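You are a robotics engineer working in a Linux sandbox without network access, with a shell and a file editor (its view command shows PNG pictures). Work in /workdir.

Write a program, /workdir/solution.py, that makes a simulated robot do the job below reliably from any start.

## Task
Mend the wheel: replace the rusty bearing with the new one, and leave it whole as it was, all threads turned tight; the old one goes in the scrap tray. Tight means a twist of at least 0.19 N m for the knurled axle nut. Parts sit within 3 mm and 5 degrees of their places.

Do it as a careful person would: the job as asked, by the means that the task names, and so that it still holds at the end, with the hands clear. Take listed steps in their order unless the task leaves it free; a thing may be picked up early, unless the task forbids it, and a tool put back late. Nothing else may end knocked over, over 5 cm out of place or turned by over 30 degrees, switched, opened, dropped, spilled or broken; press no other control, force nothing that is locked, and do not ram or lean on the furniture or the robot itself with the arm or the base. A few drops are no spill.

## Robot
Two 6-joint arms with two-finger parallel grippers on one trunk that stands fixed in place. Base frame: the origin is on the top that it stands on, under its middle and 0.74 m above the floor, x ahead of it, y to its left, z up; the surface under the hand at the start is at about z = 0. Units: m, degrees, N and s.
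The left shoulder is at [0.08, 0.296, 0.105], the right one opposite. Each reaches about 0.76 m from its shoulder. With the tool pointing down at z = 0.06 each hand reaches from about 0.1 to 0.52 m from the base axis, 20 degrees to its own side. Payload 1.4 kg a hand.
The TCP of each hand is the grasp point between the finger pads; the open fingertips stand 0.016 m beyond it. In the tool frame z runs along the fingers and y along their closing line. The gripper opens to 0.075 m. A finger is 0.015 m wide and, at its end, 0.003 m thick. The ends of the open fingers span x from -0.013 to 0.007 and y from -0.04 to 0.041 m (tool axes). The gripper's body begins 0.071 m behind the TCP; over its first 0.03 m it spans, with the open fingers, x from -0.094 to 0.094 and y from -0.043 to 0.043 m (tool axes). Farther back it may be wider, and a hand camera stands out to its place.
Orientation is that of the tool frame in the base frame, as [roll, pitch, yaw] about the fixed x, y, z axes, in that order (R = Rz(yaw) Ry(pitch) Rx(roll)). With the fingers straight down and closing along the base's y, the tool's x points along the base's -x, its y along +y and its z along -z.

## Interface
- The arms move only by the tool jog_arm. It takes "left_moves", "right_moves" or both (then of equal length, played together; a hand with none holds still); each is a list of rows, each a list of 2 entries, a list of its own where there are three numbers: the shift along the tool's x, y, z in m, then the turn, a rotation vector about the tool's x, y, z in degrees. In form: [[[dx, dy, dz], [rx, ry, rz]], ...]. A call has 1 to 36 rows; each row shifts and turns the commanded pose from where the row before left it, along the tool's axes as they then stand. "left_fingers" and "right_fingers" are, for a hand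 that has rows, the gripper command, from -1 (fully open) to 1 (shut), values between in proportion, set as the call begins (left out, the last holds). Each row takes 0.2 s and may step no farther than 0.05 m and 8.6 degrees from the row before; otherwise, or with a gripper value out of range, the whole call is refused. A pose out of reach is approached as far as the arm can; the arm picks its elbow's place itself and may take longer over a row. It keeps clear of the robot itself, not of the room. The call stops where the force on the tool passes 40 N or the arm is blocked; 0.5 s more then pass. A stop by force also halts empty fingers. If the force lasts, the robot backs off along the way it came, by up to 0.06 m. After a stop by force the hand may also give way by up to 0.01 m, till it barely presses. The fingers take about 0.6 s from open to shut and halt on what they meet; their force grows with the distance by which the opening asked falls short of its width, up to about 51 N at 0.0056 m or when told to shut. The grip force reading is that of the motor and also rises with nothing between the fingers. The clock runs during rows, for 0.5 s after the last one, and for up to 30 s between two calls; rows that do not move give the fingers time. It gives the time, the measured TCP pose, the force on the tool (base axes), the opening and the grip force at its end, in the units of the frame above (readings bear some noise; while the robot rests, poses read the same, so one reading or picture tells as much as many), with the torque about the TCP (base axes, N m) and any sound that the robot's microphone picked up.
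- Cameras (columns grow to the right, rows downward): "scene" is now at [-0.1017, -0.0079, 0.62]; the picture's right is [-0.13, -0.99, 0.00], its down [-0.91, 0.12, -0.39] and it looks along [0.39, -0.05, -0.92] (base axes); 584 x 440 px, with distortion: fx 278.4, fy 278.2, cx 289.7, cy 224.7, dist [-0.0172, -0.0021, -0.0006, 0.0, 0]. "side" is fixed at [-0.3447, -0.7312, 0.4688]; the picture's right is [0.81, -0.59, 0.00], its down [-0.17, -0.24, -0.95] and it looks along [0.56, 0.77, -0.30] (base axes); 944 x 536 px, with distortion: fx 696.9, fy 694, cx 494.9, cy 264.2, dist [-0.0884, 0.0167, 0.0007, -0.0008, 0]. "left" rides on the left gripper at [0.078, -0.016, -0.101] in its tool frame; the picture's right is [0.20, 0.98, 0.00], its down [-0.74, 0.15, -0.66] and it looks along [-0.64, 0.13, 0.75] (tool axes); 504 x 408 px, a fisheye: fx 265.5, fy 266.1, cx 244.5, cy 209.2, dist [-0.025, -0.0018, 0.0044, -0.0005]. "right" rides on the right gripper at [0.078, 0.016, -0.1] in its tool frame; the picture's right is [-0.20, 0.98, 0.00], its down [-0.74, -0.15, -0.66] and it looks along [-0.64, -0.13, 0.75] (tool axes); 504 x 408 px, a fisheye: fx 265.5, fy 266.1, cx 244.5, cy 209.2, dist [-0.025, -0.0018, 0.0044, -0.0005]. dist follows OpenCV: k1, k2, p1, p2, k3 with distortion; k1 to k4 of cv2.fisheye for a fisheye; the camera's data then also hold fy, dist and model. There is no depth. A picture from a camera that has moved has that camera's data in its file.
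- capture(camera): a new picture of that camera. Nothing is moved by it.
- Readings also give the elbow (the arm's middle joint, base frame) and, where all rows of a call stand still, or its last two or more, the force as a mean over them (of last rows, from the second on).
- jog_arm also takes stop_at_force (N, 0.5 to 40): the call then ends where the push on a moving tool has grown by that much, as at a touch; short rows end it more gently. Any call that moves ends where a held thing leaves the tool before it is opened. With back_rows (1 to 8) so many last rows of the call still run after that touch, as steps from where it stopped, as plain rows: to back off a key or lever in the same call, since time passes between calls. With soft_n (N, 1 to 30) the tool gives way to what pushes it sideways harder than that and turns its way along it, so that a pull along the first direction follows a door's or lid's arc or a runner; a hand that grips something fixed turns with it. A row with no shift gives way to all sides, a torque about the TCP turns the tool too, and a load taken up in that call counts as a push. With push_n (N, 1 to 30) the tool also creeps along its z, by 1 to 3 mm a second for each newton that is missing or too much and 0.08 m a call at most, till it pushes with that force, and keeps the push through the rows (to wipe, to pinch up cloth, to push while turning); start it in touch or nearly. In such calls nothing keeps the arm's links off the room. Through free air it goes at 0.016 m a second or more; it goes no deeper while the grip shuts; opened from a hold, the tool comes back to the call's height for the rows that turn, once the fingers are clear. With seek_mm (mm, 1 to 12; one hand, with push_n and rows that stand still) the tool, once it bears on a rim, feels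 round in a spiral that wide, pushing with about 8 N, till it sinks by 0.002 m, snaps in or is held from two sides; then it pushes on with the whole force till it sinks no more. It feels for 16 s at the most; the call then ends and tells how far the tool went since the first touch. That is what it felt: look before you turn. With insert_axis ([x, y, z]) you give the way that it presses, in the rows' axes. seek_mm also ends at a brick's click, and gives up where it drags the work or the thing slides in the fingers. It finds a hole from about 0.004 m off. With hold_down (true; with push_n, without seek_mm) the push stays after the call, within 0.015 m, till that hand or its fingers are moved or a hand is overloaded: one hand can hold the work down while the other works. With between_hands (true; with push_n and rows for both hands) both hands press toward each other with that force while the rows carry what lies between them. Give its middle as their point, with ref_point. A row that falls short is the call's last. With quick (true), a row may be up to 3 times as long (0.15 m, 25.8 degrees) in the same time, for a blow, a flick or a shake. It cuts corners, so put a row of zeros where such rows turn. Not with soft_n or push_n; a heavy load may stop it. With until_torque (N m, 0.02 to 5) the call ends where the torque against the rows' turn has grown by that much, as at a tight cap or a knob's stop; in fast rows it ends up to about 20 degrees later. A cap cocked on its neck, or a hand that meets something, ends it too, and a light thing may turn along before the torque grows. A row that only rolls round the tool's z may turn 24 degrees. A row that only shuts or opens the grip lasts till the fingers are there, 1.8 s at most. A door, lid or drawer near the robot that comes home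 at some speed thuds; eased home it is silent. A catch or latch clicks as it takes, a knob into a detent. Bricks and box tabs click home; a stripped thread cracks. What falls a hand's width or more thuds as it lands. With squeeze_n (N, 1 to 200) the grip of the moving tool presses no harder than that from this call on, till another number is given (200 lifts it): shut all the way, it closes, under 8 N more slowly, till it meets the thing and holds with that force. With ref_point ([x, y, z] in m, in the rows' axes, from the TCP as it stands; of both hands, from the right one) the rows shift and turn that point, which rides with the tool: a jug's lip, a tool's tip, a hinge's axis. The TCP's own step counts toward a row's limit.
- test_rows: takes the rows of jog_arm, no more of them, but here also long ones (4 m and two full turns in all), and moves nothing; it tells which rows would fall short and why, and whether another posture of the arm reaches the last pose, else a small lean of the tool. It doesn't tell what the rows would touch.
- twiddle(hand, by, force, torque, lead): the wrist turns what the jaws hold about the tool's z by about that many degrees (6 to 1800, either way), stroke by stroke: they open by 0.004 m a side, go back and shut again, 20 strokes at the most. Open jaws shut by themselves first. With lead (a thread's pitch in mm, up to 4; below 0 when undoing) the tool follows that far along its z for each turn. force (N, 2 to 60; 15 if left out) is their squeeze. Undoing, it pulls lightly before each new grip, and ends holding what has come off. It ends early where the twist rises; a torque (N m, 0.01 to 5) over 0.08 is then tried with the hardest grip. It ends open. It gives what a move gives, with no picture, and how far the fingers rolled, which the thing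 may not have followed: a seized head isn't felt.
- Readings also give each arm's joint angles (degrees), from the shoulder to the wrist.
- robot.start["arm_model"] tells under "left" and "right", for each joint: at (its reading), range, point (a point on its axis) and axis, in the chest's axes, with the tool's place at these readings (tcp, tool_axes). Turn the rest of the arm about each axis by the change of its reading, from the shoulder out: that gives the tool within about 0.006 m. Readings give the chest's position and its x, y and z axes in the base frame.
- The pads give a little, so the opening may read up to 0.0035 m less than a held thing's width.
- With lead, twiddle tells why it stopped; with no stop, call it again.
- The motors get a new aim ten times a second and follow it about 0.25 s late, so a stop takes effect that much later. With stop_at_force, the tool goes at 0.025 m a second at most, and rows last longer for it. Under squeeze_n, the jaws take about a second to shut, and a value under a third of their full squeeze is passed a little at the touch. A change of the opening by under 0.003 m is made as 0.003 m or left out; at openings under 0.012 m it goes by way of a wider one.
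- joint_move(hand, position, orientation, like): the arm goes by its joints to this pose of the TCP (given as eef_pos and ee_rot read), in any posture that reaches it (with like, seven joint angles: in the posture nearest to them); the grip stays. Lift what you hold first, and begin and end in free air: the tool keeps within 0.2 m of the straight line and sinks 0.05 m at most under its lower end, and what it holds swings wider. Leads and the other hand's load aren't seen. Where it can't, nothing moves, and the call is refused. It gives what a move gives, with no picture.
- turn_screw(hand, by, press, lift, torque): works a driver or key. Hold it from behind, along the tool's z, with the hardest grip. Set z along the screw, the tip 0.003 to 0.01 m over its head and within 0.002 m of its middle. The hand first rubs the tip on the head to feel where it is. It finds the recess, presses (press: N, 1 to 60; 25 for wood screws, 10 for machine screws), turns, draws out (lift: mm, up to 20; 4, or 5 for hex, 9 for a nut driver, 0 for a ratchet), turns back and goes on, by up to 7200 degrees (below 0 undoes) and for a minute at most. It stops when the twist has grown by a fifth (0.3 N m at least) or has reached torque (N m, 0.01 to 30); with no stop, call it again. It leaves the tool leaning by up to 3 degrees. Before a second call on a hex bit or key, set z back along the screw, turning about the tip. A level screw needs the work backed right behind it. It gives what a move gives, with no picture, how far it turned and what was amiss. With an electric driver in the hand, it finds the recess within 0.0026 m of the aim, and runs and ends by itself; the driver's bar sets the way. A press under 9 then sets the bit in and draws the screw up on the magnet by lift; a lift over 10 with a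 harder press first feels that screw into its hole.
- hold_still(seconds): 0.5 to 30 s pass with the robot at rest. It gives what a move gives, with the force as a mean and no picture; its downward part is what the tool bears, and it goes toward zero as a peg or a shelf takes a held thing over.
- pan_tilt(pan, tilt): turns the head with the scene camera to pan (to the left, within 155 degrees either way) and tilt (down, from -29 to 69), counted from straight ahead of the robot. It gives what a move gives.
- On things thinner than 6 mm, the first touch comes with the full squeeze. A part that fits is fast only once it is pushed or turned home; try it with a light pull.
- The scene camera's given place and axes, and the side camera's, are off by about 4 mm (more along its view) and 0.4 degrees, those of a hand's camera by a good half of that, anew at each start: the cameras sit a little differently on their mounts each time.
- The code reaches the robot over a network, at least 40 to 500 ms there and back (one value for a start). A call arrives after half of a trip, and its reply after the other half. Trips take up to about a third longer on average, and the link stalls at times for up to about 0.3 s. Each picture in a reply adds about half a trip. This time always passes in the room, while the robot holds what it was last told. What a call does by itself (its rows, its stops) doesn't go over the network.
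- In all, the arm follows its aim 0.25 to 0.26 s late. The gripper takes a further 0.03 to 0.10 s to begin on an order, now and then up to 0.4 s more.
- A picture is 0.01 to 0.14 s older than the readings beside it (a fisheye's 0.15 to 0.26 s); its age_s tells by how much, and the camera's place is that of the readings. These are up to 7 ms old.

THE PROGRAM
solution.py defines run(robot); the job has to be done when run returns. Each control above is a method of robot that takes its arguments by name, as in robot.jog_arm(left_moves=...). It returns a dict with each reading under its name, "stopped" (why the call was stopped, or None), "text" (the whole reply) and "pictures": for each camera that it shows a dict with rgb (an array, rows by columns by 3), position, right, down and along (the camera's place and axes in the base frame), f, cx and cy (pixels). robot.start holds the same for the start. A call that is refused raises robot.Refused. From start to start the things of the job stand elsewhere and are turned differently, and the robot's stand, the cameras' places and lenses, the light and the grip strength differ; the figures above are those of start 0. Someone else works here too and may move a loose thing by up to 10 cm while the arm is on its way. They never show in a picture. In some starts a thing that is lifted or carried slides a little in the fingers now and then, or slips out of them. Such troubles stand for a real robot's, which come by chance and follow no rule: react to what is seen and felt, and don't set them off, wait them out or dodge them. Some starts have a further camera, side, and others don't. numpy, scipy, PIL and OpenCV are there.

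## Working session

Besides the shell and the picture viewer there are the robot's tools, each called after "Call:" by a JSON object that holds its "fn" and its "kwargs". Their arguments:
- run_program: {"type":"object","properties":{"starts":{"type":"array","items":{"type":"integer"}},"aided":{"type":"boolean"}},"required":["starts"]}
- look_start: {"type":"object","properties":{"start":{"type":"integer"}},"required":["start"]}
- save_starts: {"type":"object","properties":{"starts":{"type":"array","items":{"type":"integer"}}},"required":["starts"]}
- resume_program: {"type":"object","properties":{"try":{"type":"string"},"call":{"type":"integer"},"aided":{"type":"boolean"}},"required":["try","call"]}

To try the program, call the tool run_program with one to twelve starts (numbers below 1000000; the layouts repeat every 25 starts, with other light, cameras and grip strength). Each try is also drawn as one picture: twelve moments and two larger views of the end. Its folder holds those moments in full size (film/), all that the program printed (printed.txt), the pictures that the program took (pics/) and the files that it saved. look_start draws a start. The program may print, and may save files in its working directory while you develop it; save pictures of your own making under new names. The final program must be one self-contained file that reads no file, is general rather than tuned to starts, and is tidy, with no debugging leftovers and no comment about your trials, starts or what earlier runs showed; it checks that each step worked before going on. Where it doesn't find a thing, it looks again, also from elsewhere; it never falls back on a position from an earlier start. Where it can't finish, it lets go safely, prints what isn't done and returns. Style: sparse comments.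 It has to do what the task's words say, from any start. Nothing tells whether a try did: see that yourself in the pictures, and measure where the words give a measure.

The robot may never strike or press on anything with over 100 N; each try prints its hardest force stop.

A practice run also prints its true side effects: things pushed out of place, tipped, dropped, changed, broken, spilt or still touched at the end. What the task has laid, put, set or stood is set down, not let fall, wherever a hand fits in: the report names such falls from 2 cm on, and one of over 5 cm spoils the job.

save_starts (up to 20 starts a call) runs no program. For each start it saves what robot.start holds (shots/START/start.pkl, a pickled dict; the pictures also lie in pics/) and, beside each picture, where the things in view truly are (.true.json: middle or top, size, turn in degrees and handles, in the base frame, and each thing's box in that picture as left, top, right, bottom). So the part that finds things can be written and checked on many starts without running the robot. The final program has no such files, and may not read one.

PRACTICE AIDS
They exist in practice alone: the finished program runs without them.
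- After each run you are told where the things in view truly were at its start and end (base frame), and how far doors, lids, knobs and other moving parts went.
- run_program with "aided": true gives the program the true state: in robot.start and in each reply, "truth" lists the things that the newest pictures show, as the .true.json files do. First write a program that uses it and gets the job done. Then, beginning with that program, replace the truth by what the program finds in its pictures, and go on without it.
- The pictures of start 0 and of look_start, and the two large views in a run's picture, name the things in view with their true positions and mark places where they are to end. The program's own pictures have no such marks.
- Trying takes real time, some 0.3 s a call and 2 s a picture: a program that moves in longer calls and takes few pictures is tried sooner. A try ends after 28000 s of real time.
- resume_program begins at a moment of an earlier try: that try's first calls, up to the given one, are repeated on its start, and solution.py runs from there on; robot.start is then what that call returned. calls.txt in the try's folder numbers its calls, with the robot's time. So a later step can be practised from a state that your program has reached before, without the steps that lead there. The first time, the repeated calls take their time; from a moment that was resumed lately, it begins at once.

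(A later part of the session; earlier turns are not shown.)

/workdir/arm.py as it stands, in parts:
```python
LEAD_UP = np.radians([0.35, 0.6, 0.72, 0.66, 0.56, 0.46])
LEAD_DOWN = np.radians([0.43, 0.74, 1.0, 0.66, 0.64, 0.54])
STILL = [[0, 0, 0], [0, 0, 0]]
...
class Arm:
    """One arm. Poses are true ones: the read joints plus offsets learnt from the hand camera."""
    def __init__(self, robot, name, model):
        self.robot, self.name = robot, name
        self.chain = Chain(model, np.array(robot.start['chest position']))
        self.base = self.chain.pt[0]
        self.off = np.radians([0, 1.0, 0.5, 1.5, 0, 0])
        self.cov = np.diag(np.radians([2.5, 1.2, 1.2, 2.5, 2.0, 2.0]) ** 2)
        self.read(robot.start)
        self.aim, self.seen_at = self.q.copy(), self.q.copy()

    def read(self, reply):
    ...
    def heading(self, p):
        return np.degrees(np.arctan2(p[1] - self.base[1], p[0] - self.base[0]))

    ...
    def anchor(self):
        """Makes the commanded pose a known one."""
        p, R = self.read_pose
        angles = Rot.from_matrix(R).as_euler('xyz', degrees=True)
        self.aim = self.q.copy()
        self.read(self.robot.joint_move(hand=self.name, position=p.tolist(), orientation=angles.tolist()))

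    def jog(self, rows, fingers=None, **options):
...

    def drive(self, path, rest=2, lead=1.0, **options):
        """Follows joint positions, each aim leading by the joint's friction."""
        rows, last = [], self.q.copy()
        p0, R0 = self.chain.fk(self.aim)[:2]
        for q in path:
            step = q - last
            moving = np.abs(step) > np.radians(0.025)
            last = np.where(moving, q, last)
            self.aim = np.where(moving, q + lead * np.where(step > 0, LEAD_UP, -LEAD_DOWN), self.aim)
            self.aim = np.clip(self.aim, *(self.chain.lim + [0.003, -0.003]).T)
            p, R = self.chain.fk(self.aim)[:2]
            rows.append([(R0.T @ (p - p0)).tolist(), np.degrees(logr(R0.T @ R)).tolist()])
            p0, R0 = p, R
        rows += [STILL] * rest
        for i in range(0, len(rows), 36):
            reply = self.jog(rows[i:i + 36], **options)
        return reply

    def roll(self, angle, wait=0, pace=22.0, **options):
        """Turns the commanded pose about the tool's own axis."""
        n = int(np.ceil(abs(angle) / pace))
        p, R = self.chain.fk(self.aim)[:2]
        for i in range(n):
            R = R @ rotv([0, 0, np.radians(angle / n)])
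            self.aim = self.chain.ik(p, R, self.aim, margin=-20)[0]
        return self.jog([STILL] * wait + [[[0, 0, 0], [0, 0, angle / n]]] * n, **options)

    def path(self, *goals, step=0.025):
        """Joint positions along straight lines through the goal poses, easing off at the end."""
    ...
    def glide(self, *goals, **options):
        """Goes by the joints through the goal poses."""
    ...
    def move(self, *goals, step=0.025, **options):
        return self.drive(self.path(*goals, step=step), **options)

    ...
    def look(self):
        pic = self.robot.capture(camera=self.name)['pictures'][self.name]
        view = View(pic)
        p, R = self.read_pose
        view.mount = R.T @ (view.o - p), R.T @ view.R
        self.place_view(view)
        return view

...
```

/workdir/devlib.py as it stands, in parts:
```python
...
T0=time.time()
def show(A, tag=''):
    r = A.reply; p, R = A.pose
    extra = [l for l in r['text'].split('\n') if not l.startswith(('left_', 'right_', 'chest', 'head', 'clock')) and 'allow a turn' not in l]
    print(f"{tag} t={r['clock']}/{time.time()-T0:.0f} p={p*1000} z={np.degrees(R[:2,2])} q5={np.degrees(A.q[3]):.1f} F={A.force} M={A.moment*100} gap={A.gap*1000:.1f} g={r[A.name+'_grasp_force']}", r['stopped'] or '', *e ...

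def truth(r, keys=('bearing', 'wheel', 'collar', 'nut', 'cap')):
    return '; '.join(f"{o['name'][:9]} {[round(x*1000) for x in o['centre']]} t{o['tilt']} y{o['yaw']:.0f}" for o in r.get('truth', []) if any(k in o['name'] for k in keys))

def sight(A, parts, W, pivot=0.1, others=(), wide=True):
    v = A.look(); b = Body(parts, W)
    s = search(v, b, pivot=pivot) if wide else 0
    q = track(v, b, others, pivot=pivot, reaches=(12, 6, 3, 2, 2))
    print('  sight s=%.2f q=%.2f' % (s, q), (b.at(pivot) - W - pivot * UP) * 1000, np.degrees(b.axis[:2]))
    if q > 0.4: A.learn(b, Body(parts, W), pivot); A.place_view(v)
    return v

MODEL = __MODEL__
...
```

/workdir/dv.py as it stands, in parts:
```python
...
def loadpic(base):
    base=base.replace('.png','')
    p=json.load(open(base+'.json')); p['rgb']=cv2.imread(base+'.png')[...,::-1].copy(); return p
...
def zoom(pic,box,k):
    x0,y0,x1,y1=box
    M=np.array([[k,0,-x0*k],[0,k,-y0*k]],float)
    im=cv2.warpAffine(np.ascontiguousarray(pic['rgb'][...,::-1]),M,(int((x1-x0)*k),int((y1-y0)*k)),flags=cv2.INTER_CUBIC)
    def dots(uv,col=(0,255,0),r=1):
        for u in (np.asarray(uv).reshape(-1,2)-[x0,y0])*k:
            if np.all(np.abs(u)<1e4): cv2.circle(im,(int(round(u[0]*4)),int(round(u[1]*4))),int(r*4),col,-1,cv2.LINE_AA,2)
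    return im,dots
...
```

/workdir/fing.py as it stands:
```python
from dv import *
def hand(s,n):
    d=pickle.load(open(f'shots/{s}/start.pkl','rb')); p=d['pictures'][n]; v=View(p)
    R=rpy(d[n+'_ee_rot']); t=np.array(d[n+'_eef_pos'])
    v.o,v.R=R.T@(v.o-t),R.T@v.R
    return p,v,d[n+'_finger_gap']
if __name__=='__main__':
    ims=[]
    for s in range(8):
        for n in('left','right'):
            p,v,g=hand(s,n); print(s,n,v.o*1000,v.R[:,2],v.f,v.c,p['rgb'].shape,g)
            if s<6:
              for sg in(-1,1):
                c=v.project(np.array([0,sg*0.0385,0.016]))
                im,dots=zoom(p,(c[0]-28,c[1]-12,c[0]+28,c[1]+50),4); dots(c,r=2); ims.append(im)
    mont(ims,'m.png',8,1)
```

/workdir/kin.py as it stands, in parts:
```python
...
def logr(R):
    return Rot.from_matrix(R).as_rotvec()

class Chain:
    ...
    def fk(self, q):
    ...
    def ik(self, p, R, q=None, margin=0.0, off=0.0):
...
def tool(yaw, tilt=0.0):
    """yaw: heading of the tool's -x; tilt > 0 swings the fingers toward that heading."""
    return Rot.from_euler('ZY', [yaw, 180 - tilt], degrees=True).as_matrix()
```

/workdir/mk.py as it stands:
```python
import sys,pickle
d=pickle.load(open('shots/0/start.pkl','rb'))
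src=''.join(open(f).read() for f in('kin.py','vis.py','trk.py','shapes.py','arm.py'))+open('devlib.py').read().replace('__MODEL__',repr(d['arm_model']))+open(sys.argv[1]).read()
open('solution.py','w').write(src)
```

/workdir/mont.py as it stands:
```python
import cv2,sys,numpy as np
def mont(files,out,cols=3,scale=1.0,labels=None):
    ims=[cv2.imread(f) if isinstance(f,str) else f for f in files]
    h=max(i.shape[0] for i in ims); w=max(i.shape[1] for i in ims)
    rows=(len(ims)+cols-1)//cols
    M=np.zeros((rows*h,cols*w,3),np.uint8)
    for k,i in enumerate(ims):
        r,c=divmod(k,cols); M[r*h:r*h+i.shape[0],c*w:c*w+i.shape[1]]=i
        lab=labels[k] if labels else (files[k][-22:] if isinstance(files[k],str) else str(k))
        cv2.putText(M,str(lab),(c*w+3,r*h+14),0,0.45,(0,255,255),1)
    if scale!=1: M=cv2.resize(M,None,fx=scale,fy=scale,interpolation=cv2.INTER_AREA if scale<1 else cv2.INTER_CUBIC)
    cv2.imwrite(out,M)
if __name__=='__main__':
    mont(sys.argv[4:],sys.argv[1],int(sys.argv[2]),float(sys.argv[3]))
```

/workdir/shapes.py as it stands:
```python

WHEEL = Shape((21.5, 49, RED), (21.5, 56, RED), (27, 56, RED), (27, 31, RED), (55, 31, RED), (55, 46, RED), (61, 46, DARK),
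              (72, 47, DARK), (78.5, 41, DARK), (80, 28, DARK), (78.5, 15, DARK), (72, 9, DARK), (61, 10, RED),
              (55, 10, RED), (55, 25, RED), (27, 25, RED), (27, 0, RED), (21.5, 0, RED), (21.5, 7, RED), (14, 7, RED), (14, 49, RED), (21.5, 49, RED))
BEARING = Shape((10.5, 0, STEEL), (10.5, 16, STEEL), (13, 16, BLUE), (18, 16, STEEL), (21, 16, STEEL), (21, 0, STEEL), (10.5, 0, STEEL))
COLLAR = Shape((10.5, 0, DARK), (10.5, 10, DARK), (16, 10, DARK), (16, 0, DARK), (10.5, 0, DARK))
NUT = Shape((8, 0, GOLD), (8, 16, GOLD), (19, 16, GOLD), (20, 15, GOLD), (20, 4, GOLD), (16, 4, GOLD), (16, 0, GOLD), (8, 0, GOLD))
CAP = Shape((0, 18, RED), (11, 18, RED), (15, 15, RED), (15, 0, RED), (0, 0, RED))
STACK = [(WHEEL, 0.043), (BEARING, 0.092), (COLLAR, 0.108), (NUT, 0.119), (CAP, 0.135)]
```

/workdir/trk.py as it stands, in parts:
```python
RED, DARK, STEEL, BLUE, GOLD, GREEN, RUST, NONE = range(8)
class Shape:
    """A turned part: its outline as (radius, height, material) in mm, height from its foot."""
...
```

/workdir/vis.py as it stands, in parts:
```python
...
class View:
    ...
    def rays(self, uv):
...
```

View /workdir/m.png

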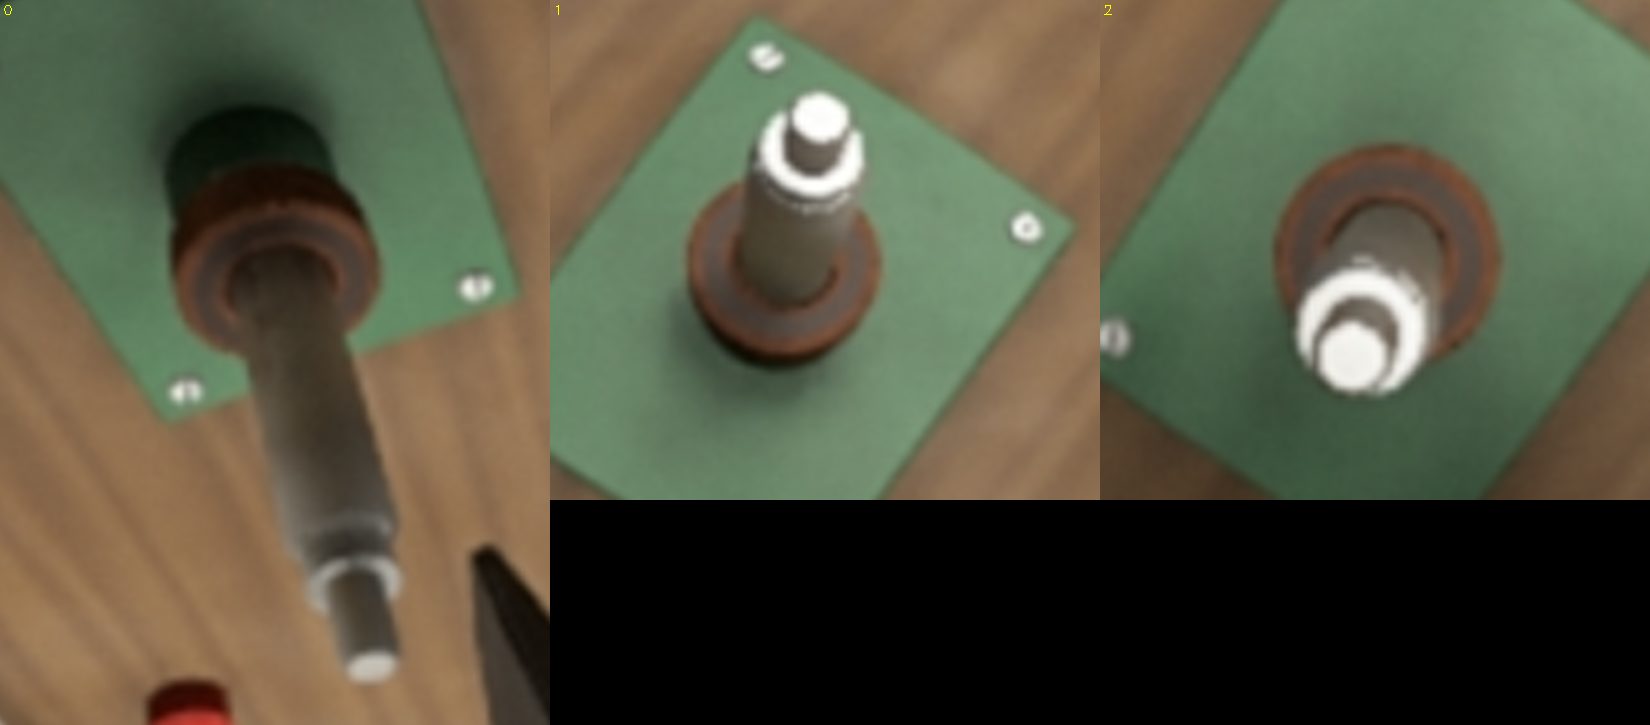

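```bash
cd /workdir && python3 - <<'E'
s=open('arm.py').read()
old=s[s.index("    def drive(self"):s.index("    def roll(self")]
new='''    def rows_to(self, aim):
        (p0, R0), (p, R) = self.chain.fk(self.aim)[:2], self.chain.fk(aim)[:2]
        shift, turn = R0.T @ (p - p0), np.degrees(logr(R0.T @ R))
        if np.linalg.norm(shift) > 0.049 or np.linalg.norm(turn) > 8.5:
            return self.rows_to((self.aim + aim) / 2) + self.rows_to(aim)
        self.aim = aim
        return [[shift.tolist(), turn.tolist()]]

    def drive(self, path, rest=2, lead=1.0, push=0.0, **options):
        """Follows joint positions; the aims lead by the joints' friction, lag and sag under load."""
        rows, last = [], self.q.copy()
        for q in [*path, path[-1]]:
            step = q - last
            moving = np.abs(step) > np.radians(0.025)
            last = np.where(moving, q, last)
            self.held = np.where(moving, q + lead * np.where(step > 0, LEAD_UP, -LEAD_DOWN), self.held)
            sag = self.chain.fk(q)[2][2] * (self.load - push) / STIFFNESS
            aim = self.held + sag + LAG * step
            rows += self.rows_to(np.clip(aim, *(self.chain.lim + [0.003, -0.003]).T))
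        rows += [STILL] * (rest - 1)
        for i in range(0, len(rows), 36):
            reply = self.jog(rows[i:i + 36], **options)
        return reply

'''
s=s.replace(old,new)
s=s.replace("STILL = ","STIFFNESS = np.array([80.0, 80, 80, 40, 10, 10])\nLAG = np.array([0, 0, 0, 0.6, 0.6, 0.6])\nSTILL = ")
s=s.replace("self.aim, self.seen_at = self.q.copy(), self.q.copy()","self.aim, self.held, self.seen_at = self.q.copy(), self.q.copy(), self.q.copy()\n        self.load = 0.0")
s=s.replace("        self.aim = self.q.copy()\n        self.read(self.robot.joint","        self.aim, self.held = self.q.copy(), self.q.copy()\n        self.read(self.robot.joint")
s=s.replace("            self.aim = self.q.copy()\n            raise","            self.aim, self.held = self.q.copy(), self.q.copy()\n            raise")
s=s.replace("            self.aim = self.chain.ik(p, R, self.aim, margin=-20)[0]\n","            aim = self.chain.ik(p, R, self.aim, margin=-20)[0]\n            self.aim, self.held = aim, self.held + aim - self.aim\n")
open('arm.py','w').write(s)
d=open('devlib.py').read()
d=d.replace("def show(A, tag=''):\n","LOG=[]\ndef show(A, tag=''):\n    LOG.append((A.name,tag,A.q.copy(),A.aim.copy(),A.force,A.moment)); pickle.dump(LOG,open('log.pkl','wb'))\n")
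open('devlib.py','w').write(d)
E
cat >> shapes.py <<'E'
RUSTY = Shape((10.5, 0, RUST), (10.5, 16, RUST), (21, 16, RUST), (21, 0, RUST), (10.5, 0, RUST))
E
cat > e13.py <<'E'
def run(robot):
    L=Arm(robot,'left',MODEL['left']); L.anchor()
    L.off=np.radians([1.055, -0.519, 1.119, -0.826, 2.403, -0.243]); L.cov*=0.05
    A=Arm(robot,'right',MODEL['right']); A.anchor()
    A.off=np.radians([-1.195, 0.169, 0.549, 0.918, -1.159, -1.151]); A.cov*=0.05
    W=np.array([0.165,0.05,0]); az=L.heading(W)
    ALL=('bearing', 'wheel', 'collar', 'nut', 'cap')
    def tr(keys=ALL): 
        t=robot.capture(camera='side'); print('   ',truth(t,keys))
    def state(tag):
        for a in (L,A): print('STATE',tag,a.name,np.degrees(a.off).round(3).tolist(),np.degrees(a.aim).round(3).tolist())
    ar=A.heading(W); RT=tool(ar-120,-25)
    hold=-0.007*RT[:,2]
    G=W+[0,0,0.043]+hold
    for z in (0.07,0.04,0.015):
        A.move((G+[0,0,z],RT),step=0.012); show(A,'down'); A.look()
    A.move((G,RT),step=0.005); show(A,'at'); A.look()
    A.jog([STILL]*4,fingers=1); show(A,'grip'); A.look()
    for z in (0.005,0.02,0.06,0.09,0.125):
        A.move((G+[0,0,z],RT),step=0.008); show(A,'lift %g'%z); tr(('rusty',))
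    A.look()
    T=np.array([0.26,-0.22,0]); R1=tool(A.heading(T),-10)
    A.glide((np.array([0.22,-0.13,0.17]),tool(30,0)),(T+[0,0,0.1],R1)); show(A,'over'); A.look()
    A.move((T+[0,0,0.03],R1),step=0.012); show(A,'low'); tr(('rusty',))
    A.move((T+[0,0,0.022],R1),step=0.004); show(A,'low'); tr(('rusty',))
    A.jog([STILL]*2,fingers=-0.45); show(A,'open'); A.move((T+[0,0,0.1],R1),fingers=-0.45); A.look(); tr(('rusty',))
    B=np.array([0.041,-0.127,0]); R2=tool(A.heading(B)-60,-25); hold=-0.007*R2[:,2]
    A.glide((np.array([0.13,-0.13,0.13]),tool(60,0)),(B+[0,0,0.09],R2),fingers=-1); show(A,'over'); print(np.degrees(A.q))
    sight(A,[(BEARING,0)],B,pivot=0.016)
    G=B+[0,0,0.0125]+hold
    A.move((G+[0,0,0.025],R2),step=0.015); sight(A,[(BEARING,0)],B,pivot=0.016)
    A.move((G,R2),step=0.005); show(A,'at'); A.look()
    A.jog([STILL]*4,fingers=1); show(A,'grip'); A.look(); tr(('bearing',))
    A.move((G+[0,0,0.1],R2)); show(A,'up'); A.look(); tr(('bearing',))
    A.off=np.radians([-1.195, 0.169, 0.549, 0.918, -1.159, -1.151])
    hold=-0.007*RT[:,2]+[0,0,0.0125]
    A.glide((np.array([0.15,-0.06,0.185]),RT)); show(A); A.look()
    A.move((W+[0,0.0,0.16]+hold,RT)); show(A,'above'); A.look(); tr(('bearing',))
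    state('above')
    for z in (0.148,0.135,0.122,0.11,0.095,0.07,0.045,0.034,0.030):
        A.move((W+[0,0.0,z]+hold,RT),step=0.005); show(A,'down %g'%((z+hold[2])*1000)); tr(('bearing',))
        if z in(0.148,0.095): A.look()
    A.jog([STILL]*2,fingers=-1); show(A,'open'); tr(('bearing',)); A.look()
    A.move((W+[0,0,0.18],RT),step=0.015); A.look()
    A.glide((np.array([0.2,-0.08,0.19]),RT),(np.array([0.26,-0.25,0.18]),tool(0,10))); show(A)
    state('end')
E
python3 mk.py e13.py
```

```text
(no output)
```

Call:
{"fn": "resume_program", "kwargs": {"try": "013_start0", "call": 146, "aided": true}}

```text
start 0: the program ran to its end; ended at 407 s after 76 calls; force stops 0; side effects: truck wheel is still touched; picture: runs/015_start0/film.png
truly, at the start (base frame, m): bearing middle [0.041, -0.127, 0.008], turned -161.0 degrees; sack truck wheel middle [0.165, 0.05, 0.071], turned -90.0 degrees; bearing middle [0.165, 0.05, 0.1], turned -90.0 degrees; spacer collar middle [0.165, 0.05, 0.113], turned -90.0 degrees; knurled axle nut middle [0.165, 0.05, 0.127], turned -90.0 degrees; hub cap middle [0.165, 0.05, 0.144], turned -90.0 degrees; scrap tray inside top [0.26, -0.22, 0.004], turned -90.0 degrees; leaflet middle [0.398, 0.096, 0.133], turned -91.0 degrees; scrap tray middle [0.26, -0.22, 0.018], turned -90.0 degrees; deadbolt middle [0.665, -0.01, 0.01], turned -11.0 degrees
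truly, at the end (base frame, m): bearing middle [0.165, 0.05, 0.042], turned 109.0 degrees; sack truck wheel middle [0.119, 0.563, 0.029], turned 57.0 degrees; bearing middle [0.25, 0.457, 0.008], turned 18.0 degrees; spacer collar middle [0.269, 0.387, 0.005], turned 0.0 degrees; knurled axle nut middle [0.272, 0.317, 0.008], turned -38.0 degrees; hub cap middle [0.265, 0.25, 0.009], turned -36.0 degrees; rusty bearing middle [0.268, -0.219, 0.012], turned -22.0 degrees; scrap tray inside top [0.265, -0.225, 0.004], turned -91.0 degrees; scrap tray middle [0.265, -0.225, 0.018], turned -91.0 degrees; bolt keep middle [0.315, 0.75, 0.012], turned -86.0 degrees; lock cover middle [0.305, 0.89, 0.007], turned -90.0 degrees; leaflet middle [0.412, 0.095, 0.133], turned -94.0 degrees; door key middle [0.429, 0.835, 0.042], turned -90.0 degrees; square spindle middle [0.425, 0.88, 0.033], turned -90.0 degrees
truly, parts that move: electric cross screwdriver shaft turns from 0 (shut) to 360 (open) degrees: -0 at the start, -0 to -0 on the way, -0 at the end
.7] z=[-16.4  17.3] q5=71.1 F=[ 0.2 -1.5 -0.2] M=[ -7.   0. -10.] gap=41.0 g=50.8 
    bearing [164, 48, 158] t8 y108; bearing [250, 457, 8] t0 y18; rusty bea [268, -219, 12] t0 y-22
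down 153.844 t=375.8/293 p=[167.1  46.4 151.8] z=[-16.4  17.3] q5=68.2 F=[ 0.2 -0.5  1.9] M=[-7. -4.  3.] gap=41.0 g=50.9 
    bearing [164, 49, 145] t8 y108; bearing [250, 457, 8] t0 y18; rusty bea [268, -219, 12] t0 y-22
down 140.844 t=378.2/299 p=[167.5  47.5 139. ] z=[-16.4  17.2] q5=65.4 F=[-0.2  0.4  2.4] M=[-10.  -1.  -5.] gap=41.0 g=50.7 
    bearing [165, 50, 132] t8 y108; bearing [250, 457, 8] t0 y18; rusty bea [268, -219, 12] t0 y-22
down 128.844 t=380.7/306 p=[169.6  46.6 125.1] z=[-16.2  17.5] q5=62.1 F=[1.3 2.3 2.1] M=[-10.  -8.   2.] gap=41.0 g=50.5 
    bearing [166, 49, 118] t8 y108; bearing [250, 457, 8] t0 y18; rusty bea [268, -219, 12] t0 y-22
down 113.844 t=383.1/313 p=[167.5  47.3 122.3] z=[-16.8  18.3] q5=60.5 F=[ 5.  -0.2  9.8] M=[-22.  -7.  -8.] gap=41.0 g=50.8 
    bearing [165, 50, 116] t9 y108; bearing [250, 457, 8] t0 y18; rusty bea [268, -219, 12] t0 y-22
down 88.8442 t=386.5/322 p=[167.   47.3  86.5] z=[-16.5  17.4] q5=53.5 F=[0.7 0.1 2.1] M=[0. 9. 1.] gap=40.8 g=50.4 
    bearing [165, 50, 80] t0 y109; bearing [250, 457, 8] t0 y18; rusty bea [268, -219, 12] t0 y-22
down 63.8442 t=389.3/330 p=[168.4  46.7  61.7] z=[-16.5  17.6] q5=47.8 F=[-3.2 -0.7  0.9] M=[-7. -2. -3.] gap=40.8 g=50.0 
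    bearing [165, 50, 55] t0 y109; bearing [250, 457, 8] t0 y18; rusty bea [268, -219, 12] t0 y-22
down 52.8442 t=391.5/335 p=[166.2  47.7  52.7] z=[-16.6  17.5] q5=45.7 F=[0.6 0.3 2.1] M=[-6.  0.  7.] gap=40.8 g=49.8 
    bearing [165, 50, 46] t0 y109; bearing [250, 457, 8] t0 y18; rusty bea [268, -219, 12] t0 y-22
down 48.8442 t=393.0/339 p=[167.8  46.8  49. ] z=[-16.5  17.7] q5=44.8 F=[0.8 1.4 3. ] M=[-17.  -1.  -2.] gap=40.8 g=50.8 
    bearing [165, 50, 42] t0 y109; bearing [250, 457, 8] t0 y18; rusty bea [268, -219, 12] t0 y-22
open t=394.8/343 p=[167.4  46.9  49.3] z=[-16.5  17.6] q5=44.8 F=[-0.5  0.  -0.1] M=[-1.  2.  0.] gap=74.9 g=0.0 
    bearing [165, 50, 42] t0 y109; bearing [250, 457, 8] t0 y18; rusty bea [268, -219, 12] t0 y-22
 t=406.5/364 p=[ 261.3 -250.   179.8] z=[ 9.9 -0.3] q5=79.7 F=[3.4 1.9 1.8] M=[5. 7. 2.] gap=74.9 g=0.1 
STATE end left [1.055, -0.519, 1.119, -0.826, 2.403, -0.243] [-78.749, -0.54, 120.151, 47.389, 87.711, 0.055]
STATE end right [-1.195, 0.169, 0.549, 0.918, -1.159, -1.151] [13.866, -13.402, 102.313, 79.03, 93.976, 13.511]
```

```bash
cd /workdir && head -42 runs/015_start0/printed.txt | cut -c1-150; ls runs/015_start0/pics | grep right.png | tr '\n' ' '
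```

```text
down t=307.6/126 p=[168.2  48.5 121.1] z=[-16.4  18. ] q5=60.4 F=[-1.1  1.2  2.7] M=[-12.  -2.  -3.] gap=74.9 g=0.1 
down t=310.0/130 p=[166.2  48.5  89.4] z=[-16.6  17.6] q5=53.8 F=[-0.2 -1.1  2.3] M=[-1.  7.  6.] gap=74.9 g=0.0 
down t=312.4/135 p=[168.6  47.1  64.6] z=[-16.3  18. ] q5=47.9 F=[0.3 1.  3.2] M=[-11.  -4.  -1.] gap=74.9 g=0.2 
at t=314.9/140 p=[166.9  48.3  50.4] z=[-16.3  18.1] q5=44.3 F=[ 0.7 -0.8  2.3] M=[-7. -3.  8.] gap=74.9 g=0.1 
grip t=316.9/144 p=[166.1  47.5  49.1] z=[-16.6  17.8] q5=44.5 F=[-0.8 -2.   2.3] M=[ -6. -10.  -1.] gap=40.1 g=50.8 
lift 0.005 t=318.3/148 p=[168.8  46.5  52.8] z=[-16.6  17.3] q5=46.2 F=[ 0.8  1.6 -3.7] M=[ 7. -4.  2.] gap=40.1 g=51.2 
    rusty bea [165, 50, 45] t1 y-90
lift 0.02 t=320.7/154 p=[166.9  47.3  65.9] z=[-16.9  17. ] q5=49.6 F=[-0.6 -1.3 -4.6] M=[ 6. -8. -2.] gap=40.1 g=51.1 
    rusty bea [165, 50, 58] t1 y-90
lift 0.06 t=323.7/160 p=[167.2  47.7 104.4] z=[-17.   16.9] q5=58.4 F=[ 0.   0.8 -5.1] M=[11.  0.  3.] gap=40.1 g=50.8 
    rusty bea [165, 50, 97] t2 y-91
lift 0.09 t=326.5/167 p=[166.1  47.2 135.7] z=[-17.1  16.9] q5=65.3 F=[ 1.  -0.4 -4.3] M=[ 2. -4. -1.] gap=40.1 g=50.8 
    rusty bea [163, 49, 128] t1 y-90
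lift 0.125 t=329.3/174 p=[167.9  46.5 172.4] z=[-16.9  17. ] q5=73.6 F=[ 1.5  2.8 -1.8] M=[-3. -1.  3.] gap=40.1 g=50.9 
    rusty bea [163, 49, 165] t1 y-90
over t=337.3/191 p=[ 262.6 -219.6   98.5] z=[-8.7 -3.8] q5=76.0 F=[-2.2  1.3  2. ] M=[ 5.  5. -2.] gap=40.1 g=50.7 
low t=340.2/197 p=[ 261.8 -220.5   29.1] z=[-8.5 -3.5] q5=59.9 F=[-0.6  1.1  1.8] M=[-11.   4.   7.] gap=40.1 g=51.0 
    rusty bea [267, -217, 20] t17 y-24
low t=342.4/203 p=[ 259.3 -219.8   26.6] z=[-8.8 -3.6] q5=59.5 F=[-1.9 -1.   6.2] M=[ -3. -28.   0.] gap=40.1 g=51.0 
    rusty bea [264, -218, 18] t17 y-24
open t=343.8/207 p=[ 258.9 -219.4   25.6] z=[-8.9 -3.6] q5=59.4 F=[ 0.6 -0.5  5.4] M=[ -6. -18.   3.] gap=54.0 g=0.1 
    rusty bea [268, -219, 12] t0 y-22
over t=352.0/222 p=[  41.2 -128.6   89.5] z=[-19.4 -14.5] q5=77.8 F=[ 1.  -0.6  1.5] M=[  2. -13.   8.] gap=74.9 g=0.0 
[ 74.8   2.6 118.4  77.8  76.5  36.2]
  sight s=0.66 q=0.64 [-1.6 -2.3 -3.7] [-3.1 -4.9]
  sight s=0.54 q=0.52 [1.4 1.9 0.3] [-4.1 -1.2]
at t=357.6/235 p=[  45.  -125.3   19.1] z=[-19.7 -14. ] q5=57.9 F=[2.3 1.1 4.5] M=[-13.  -7.  12.] gap=74.9 g=0.2 
grip t=359.6/243 p=[  44.7 -126.5   18.6] z=[-19.5 -14.4] q5=58.0 F=[1.5 2.  4.9] M=[ -2. -10.   7.] gap=41.0 g=50.7 
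    bearing [42, -129, 8] t0 y-161; bearing [250, 457, 8] t0 y18; rusty bea [268, -219, 12] t0 y-22
up t=362.6/253 p=[  44.3 -124.8  117.5] z=[-19.4 -14.2] q5=81.3 F=[ 1.4 -1.7 -3.8] M=[ 8. -8.  4.] gap=41.0 g=51.5 
    bearing [39, -134, 105] t0 y-161; bearing [250, 457, 8] t0 y18; rusty bea [268, -219, 12] t0 y-22
 t=367.8/268 p=[153.8 -59.6 181.5] z=[-15.7  17.1] q5=80.0 F=[-0.6  1.2 -4.2] M=[ -7. -10.   1.] gap=41.0 g=51.2 
above t=370.6/277 p=[167.5  45.7 176.7] z=[-16.3  17.4] q5=73.7 F=[-1.7 -5.7 -4.4] M=[-11.  -3.   2.] gap=41.0 g=50.3 
    bearing [164, 47, 169] t8 y108; bearing [250, 457, 8] t0 y18; rusty bea [268, -219, 12] t0 y-22
STATE above left [1.055, -0.519, 1.119, -0.826, 2.403, -0.243] [-78.749, -0.54, 120.151, 47.389, 87.711, 0.055]
STATE above right [-1.195, 0.169, 0.549, 0.918, -1.159, -1.151] [57.249, 10.242, 87.998, 73.36, 66.143, 105.231]
down 166.844 t=373.2/285 p=[167.4  46.  164.7] z=[-16.4  17.3] q5=71.1 F=[ 0.2 -1.5 -0.2] M=[ -7.   0. -10.] gap=41.0 g=50.8 
    bearing [164, 48, 158] t8 y108; bearing [250, 457, 8] t0 y18; rusty bea [268, -219, 12] t0 y-22
down 153.844 t=375.8/293 p=[167.1  46.4 151.8] z=[-16.4  17.3] q5=68.2 F=[ 0.2 -0.5  1.9] M=[-7. -4.  3.] gap=41.0 g=50.9 
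    bearing [164, 49, 145] t8 y108; bearing [250, 457, 8] t0 y18; rusty bea [268, -219, 12] t0 y-22
down 140.844 t=378.2/299 p=[167.5  47.5 139. ] z=[-16.4  17.2] q5=65.4 F=[-0.2  0.4  2.4] M=[-10.  -1.  -5.] gap=41.0 g=50.7 
    bearing [165, 50, 132] t8 y108; bearing [250, 457, 8] t0 y18; rusty bea [268, -219, 12] t0 y-22
181_right.png 185_right.png 187_right.png 189_right.png 192_right.png 194_right.png 205_right.png 208_right.png 215_right.png 218_right.png 220_right.png 223_right.png 225_right.png 228_right.png 231_right.png 233_right.png 237_right.png 247_right.png 258_right.png 261_right.png 
```

```bash
cd /workdir && python3 mont.py m.png 4 0.9 runs/015_start0/pics/{192,194,205,208,218,220,223,225,228,233,237,258}_right.png
```

```text
(no output)
```

View /workdir/m.png

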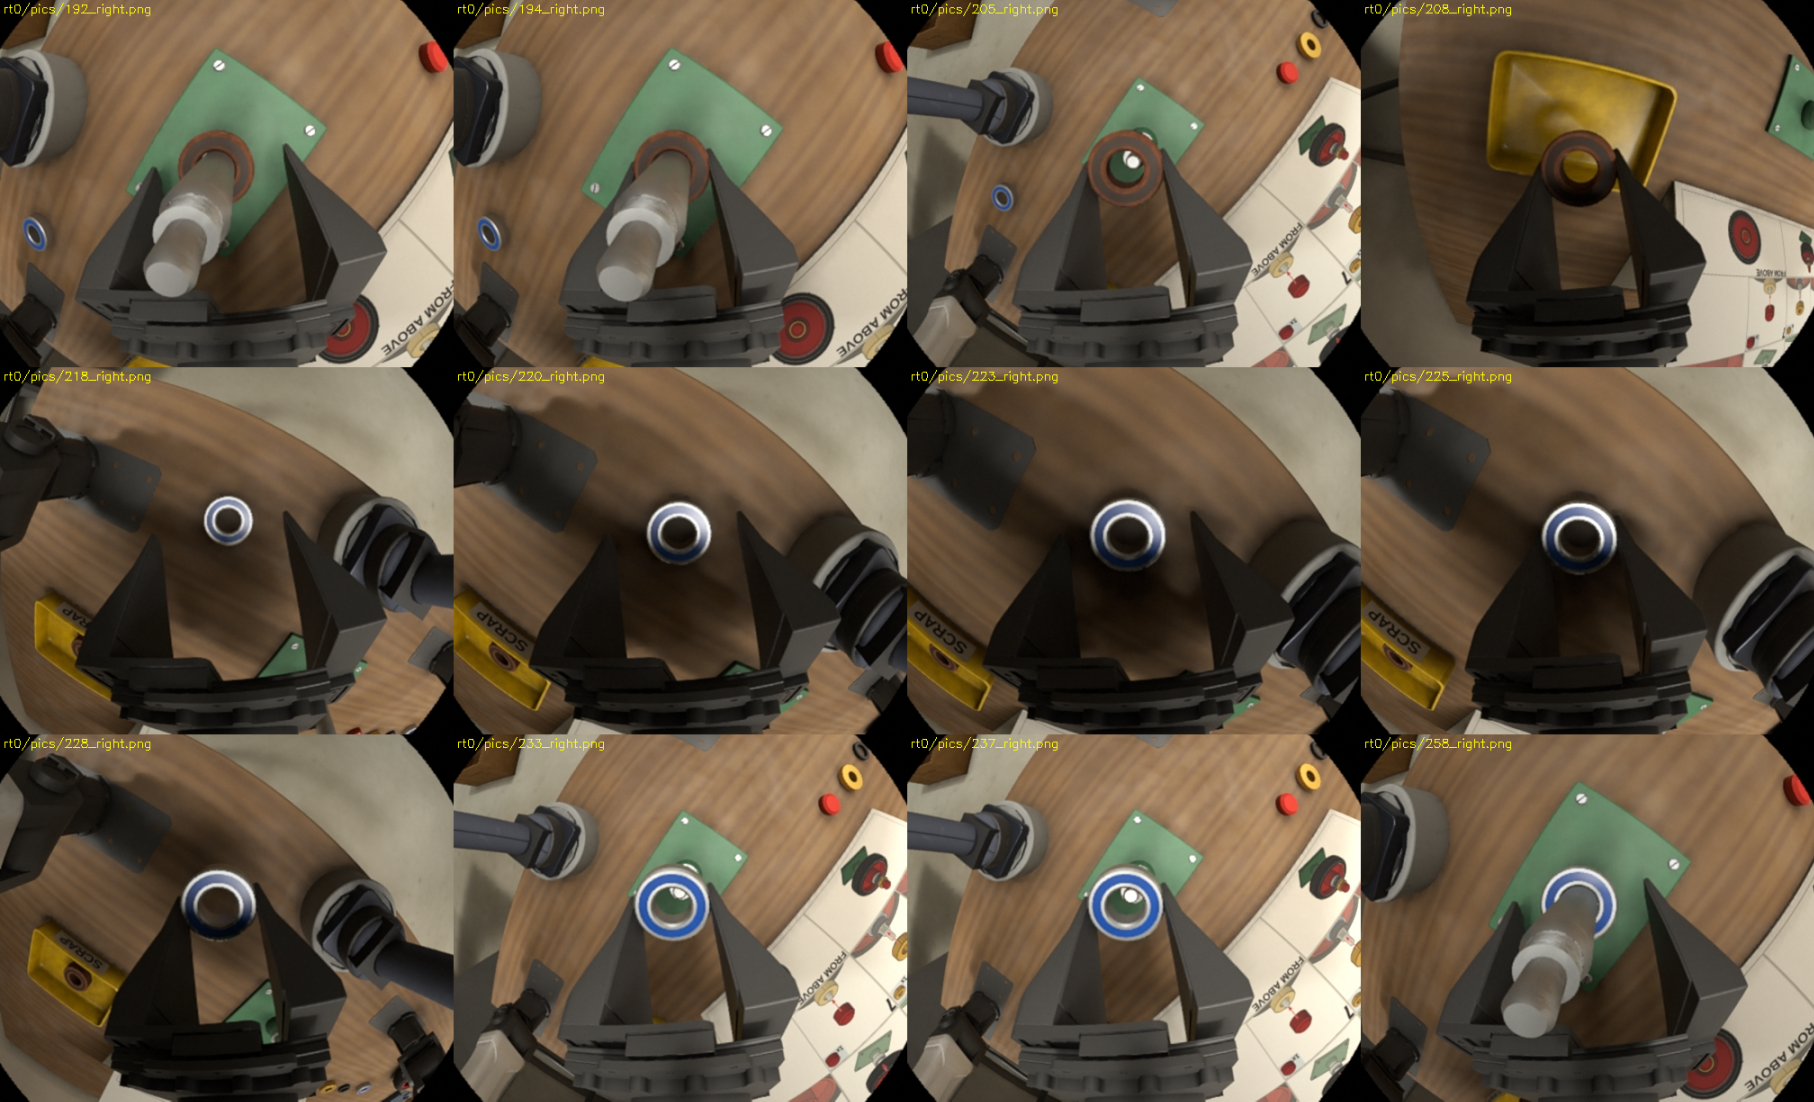

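```bash
cd /workdir && cat > z1.py <<'E'
from dv import *
ims=[]
for n in ('258','233'):
    p=loadpic(f'runs/015_start0/pics/{n}_right'); p['rgb']=(255*(p['rgb']/255.)**0.6).astype(np.uint8); im,_=zoom(p,(60,140,460,408),3)
    for x in range(60,460,20): cv2.line(im,((x-60)*3,0),((x-60)*3,8),(0,255,255)); cv2.putText(im,str(x),((x-60)*3,20),0,0.35,(0,255,255))
    for y in range(140,408,20): cv2.line(im,(0,(y-140)*3),(8,(y-140)*3),(0,255,255)); cv2.putText(im,str(y),(10,(y-140)*3),0,0.35,(0,255,255))
    ims.append(im)
mont(ims,'m.png',1)
E
python3 z1.py; python3 -c "
import json;print(json.load(open('/workdir/runs/015_start0/pics/258_right.json')))"
```

```text
{'position': [0.1553, 0.0853, 0.1757], 'right': [0.8427, 0.5352, -0.0591], 'down': [0.5272, -0.7979, 0.2923], 'along': [0.1093, -0.2774, -0.9545], 'f': 265.5, 'cx': 244.5, 'cy': 209.2, 'fy': 266.1, 'dist': [-0.025, -0.0018, 0.0044, -0.0005], 'model': 'fisheye', 'age_s': 0.208}
```

View /workdir/m.png

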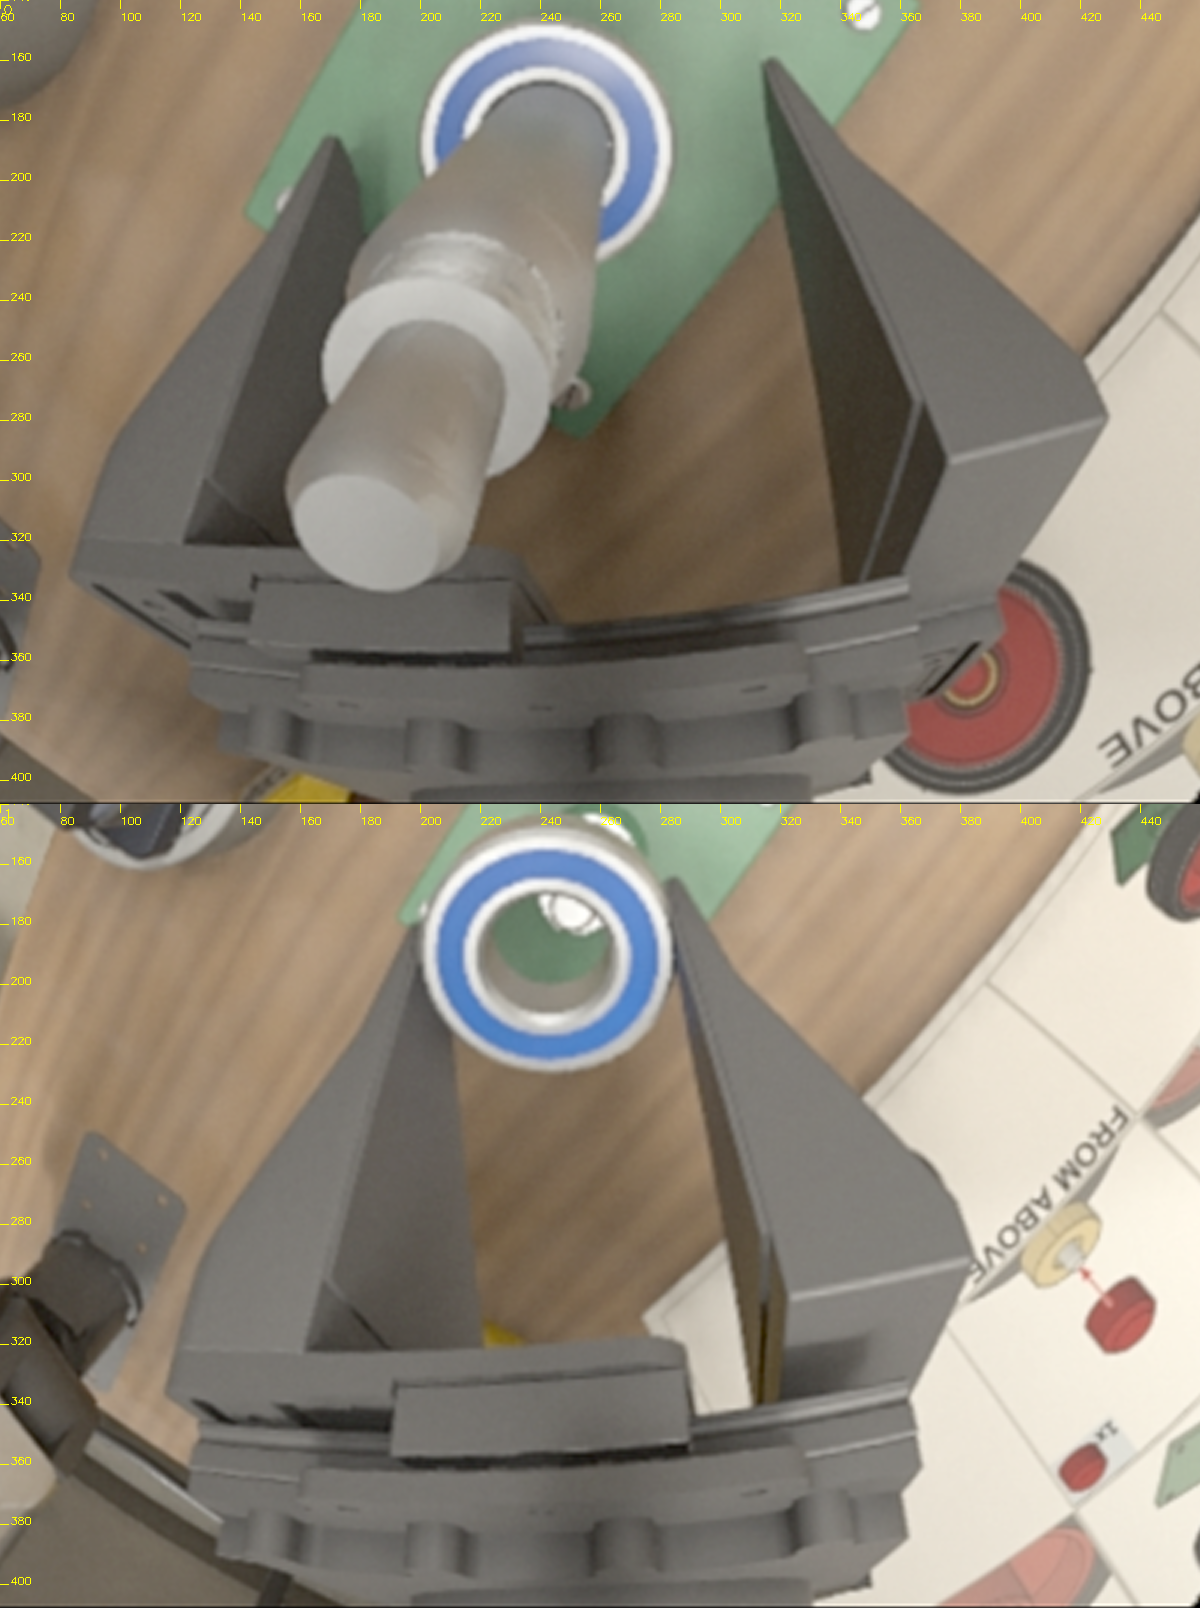

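```bash
cd /workdir && cat > z1.py <<'E'
from fing import *
p,v,g=hand(0,'right')
print(v.o)
def tri(a,b,side):
    d1,d2=v.rays(np.array([a,b],float)); o1=v.o-[0,side*0.03745,0]; o2=v.o-[0,side*0.0205,0]
    t=np.linalg.lstsq(np.c_[d1,-d2],o2-o1,rcond=None)[0]; P=(o1+t[0]*d1+o2+t[1]*d2)/2; print((P*[1,side,1]*1000).round(1),np.linalg.norm(o1+t[0]*d1-o2-t[1]*d2)*1000)
for a,b in (((429,279),(384,292)),((376,294),(323,305)),((421,259),(378,272)),((366,274),(316,286)),((317,160),(284,165)),((344,191),(307,198))): tri(a,b,1)
for a,b in (((98,285),(129,287)),((84,331),(116,336)),((128,300),(169,298)),((122,321),(162,322))): tri(a,b,-1)
E
python3 z1.py
```

```text
[ 0.078  0.017 -0.101]
[  7.1  24.2 -65.6] 0.18354726947045888
[  6.4   4.8 -65.4] 0.03926680017857031
[  7.2  24.5 -57.7] 0.7635283976444831
[  5.7   3.8 -57.5] 0.7841452694219927
[ 7.1  1.4 11. ] 0.022450860476433056
[  4.6   8.2 -13.6] 0.5004513013290293
[  5.3  24.4 -50.2] 1.1339015823853884
[  4.2  25.2 -71.5] 0.5261373103787448
[  9.2   2.9 -59. ] 0.36885793341660006
[  5.2   6.2 -66. ] 0.02293468098182989
```

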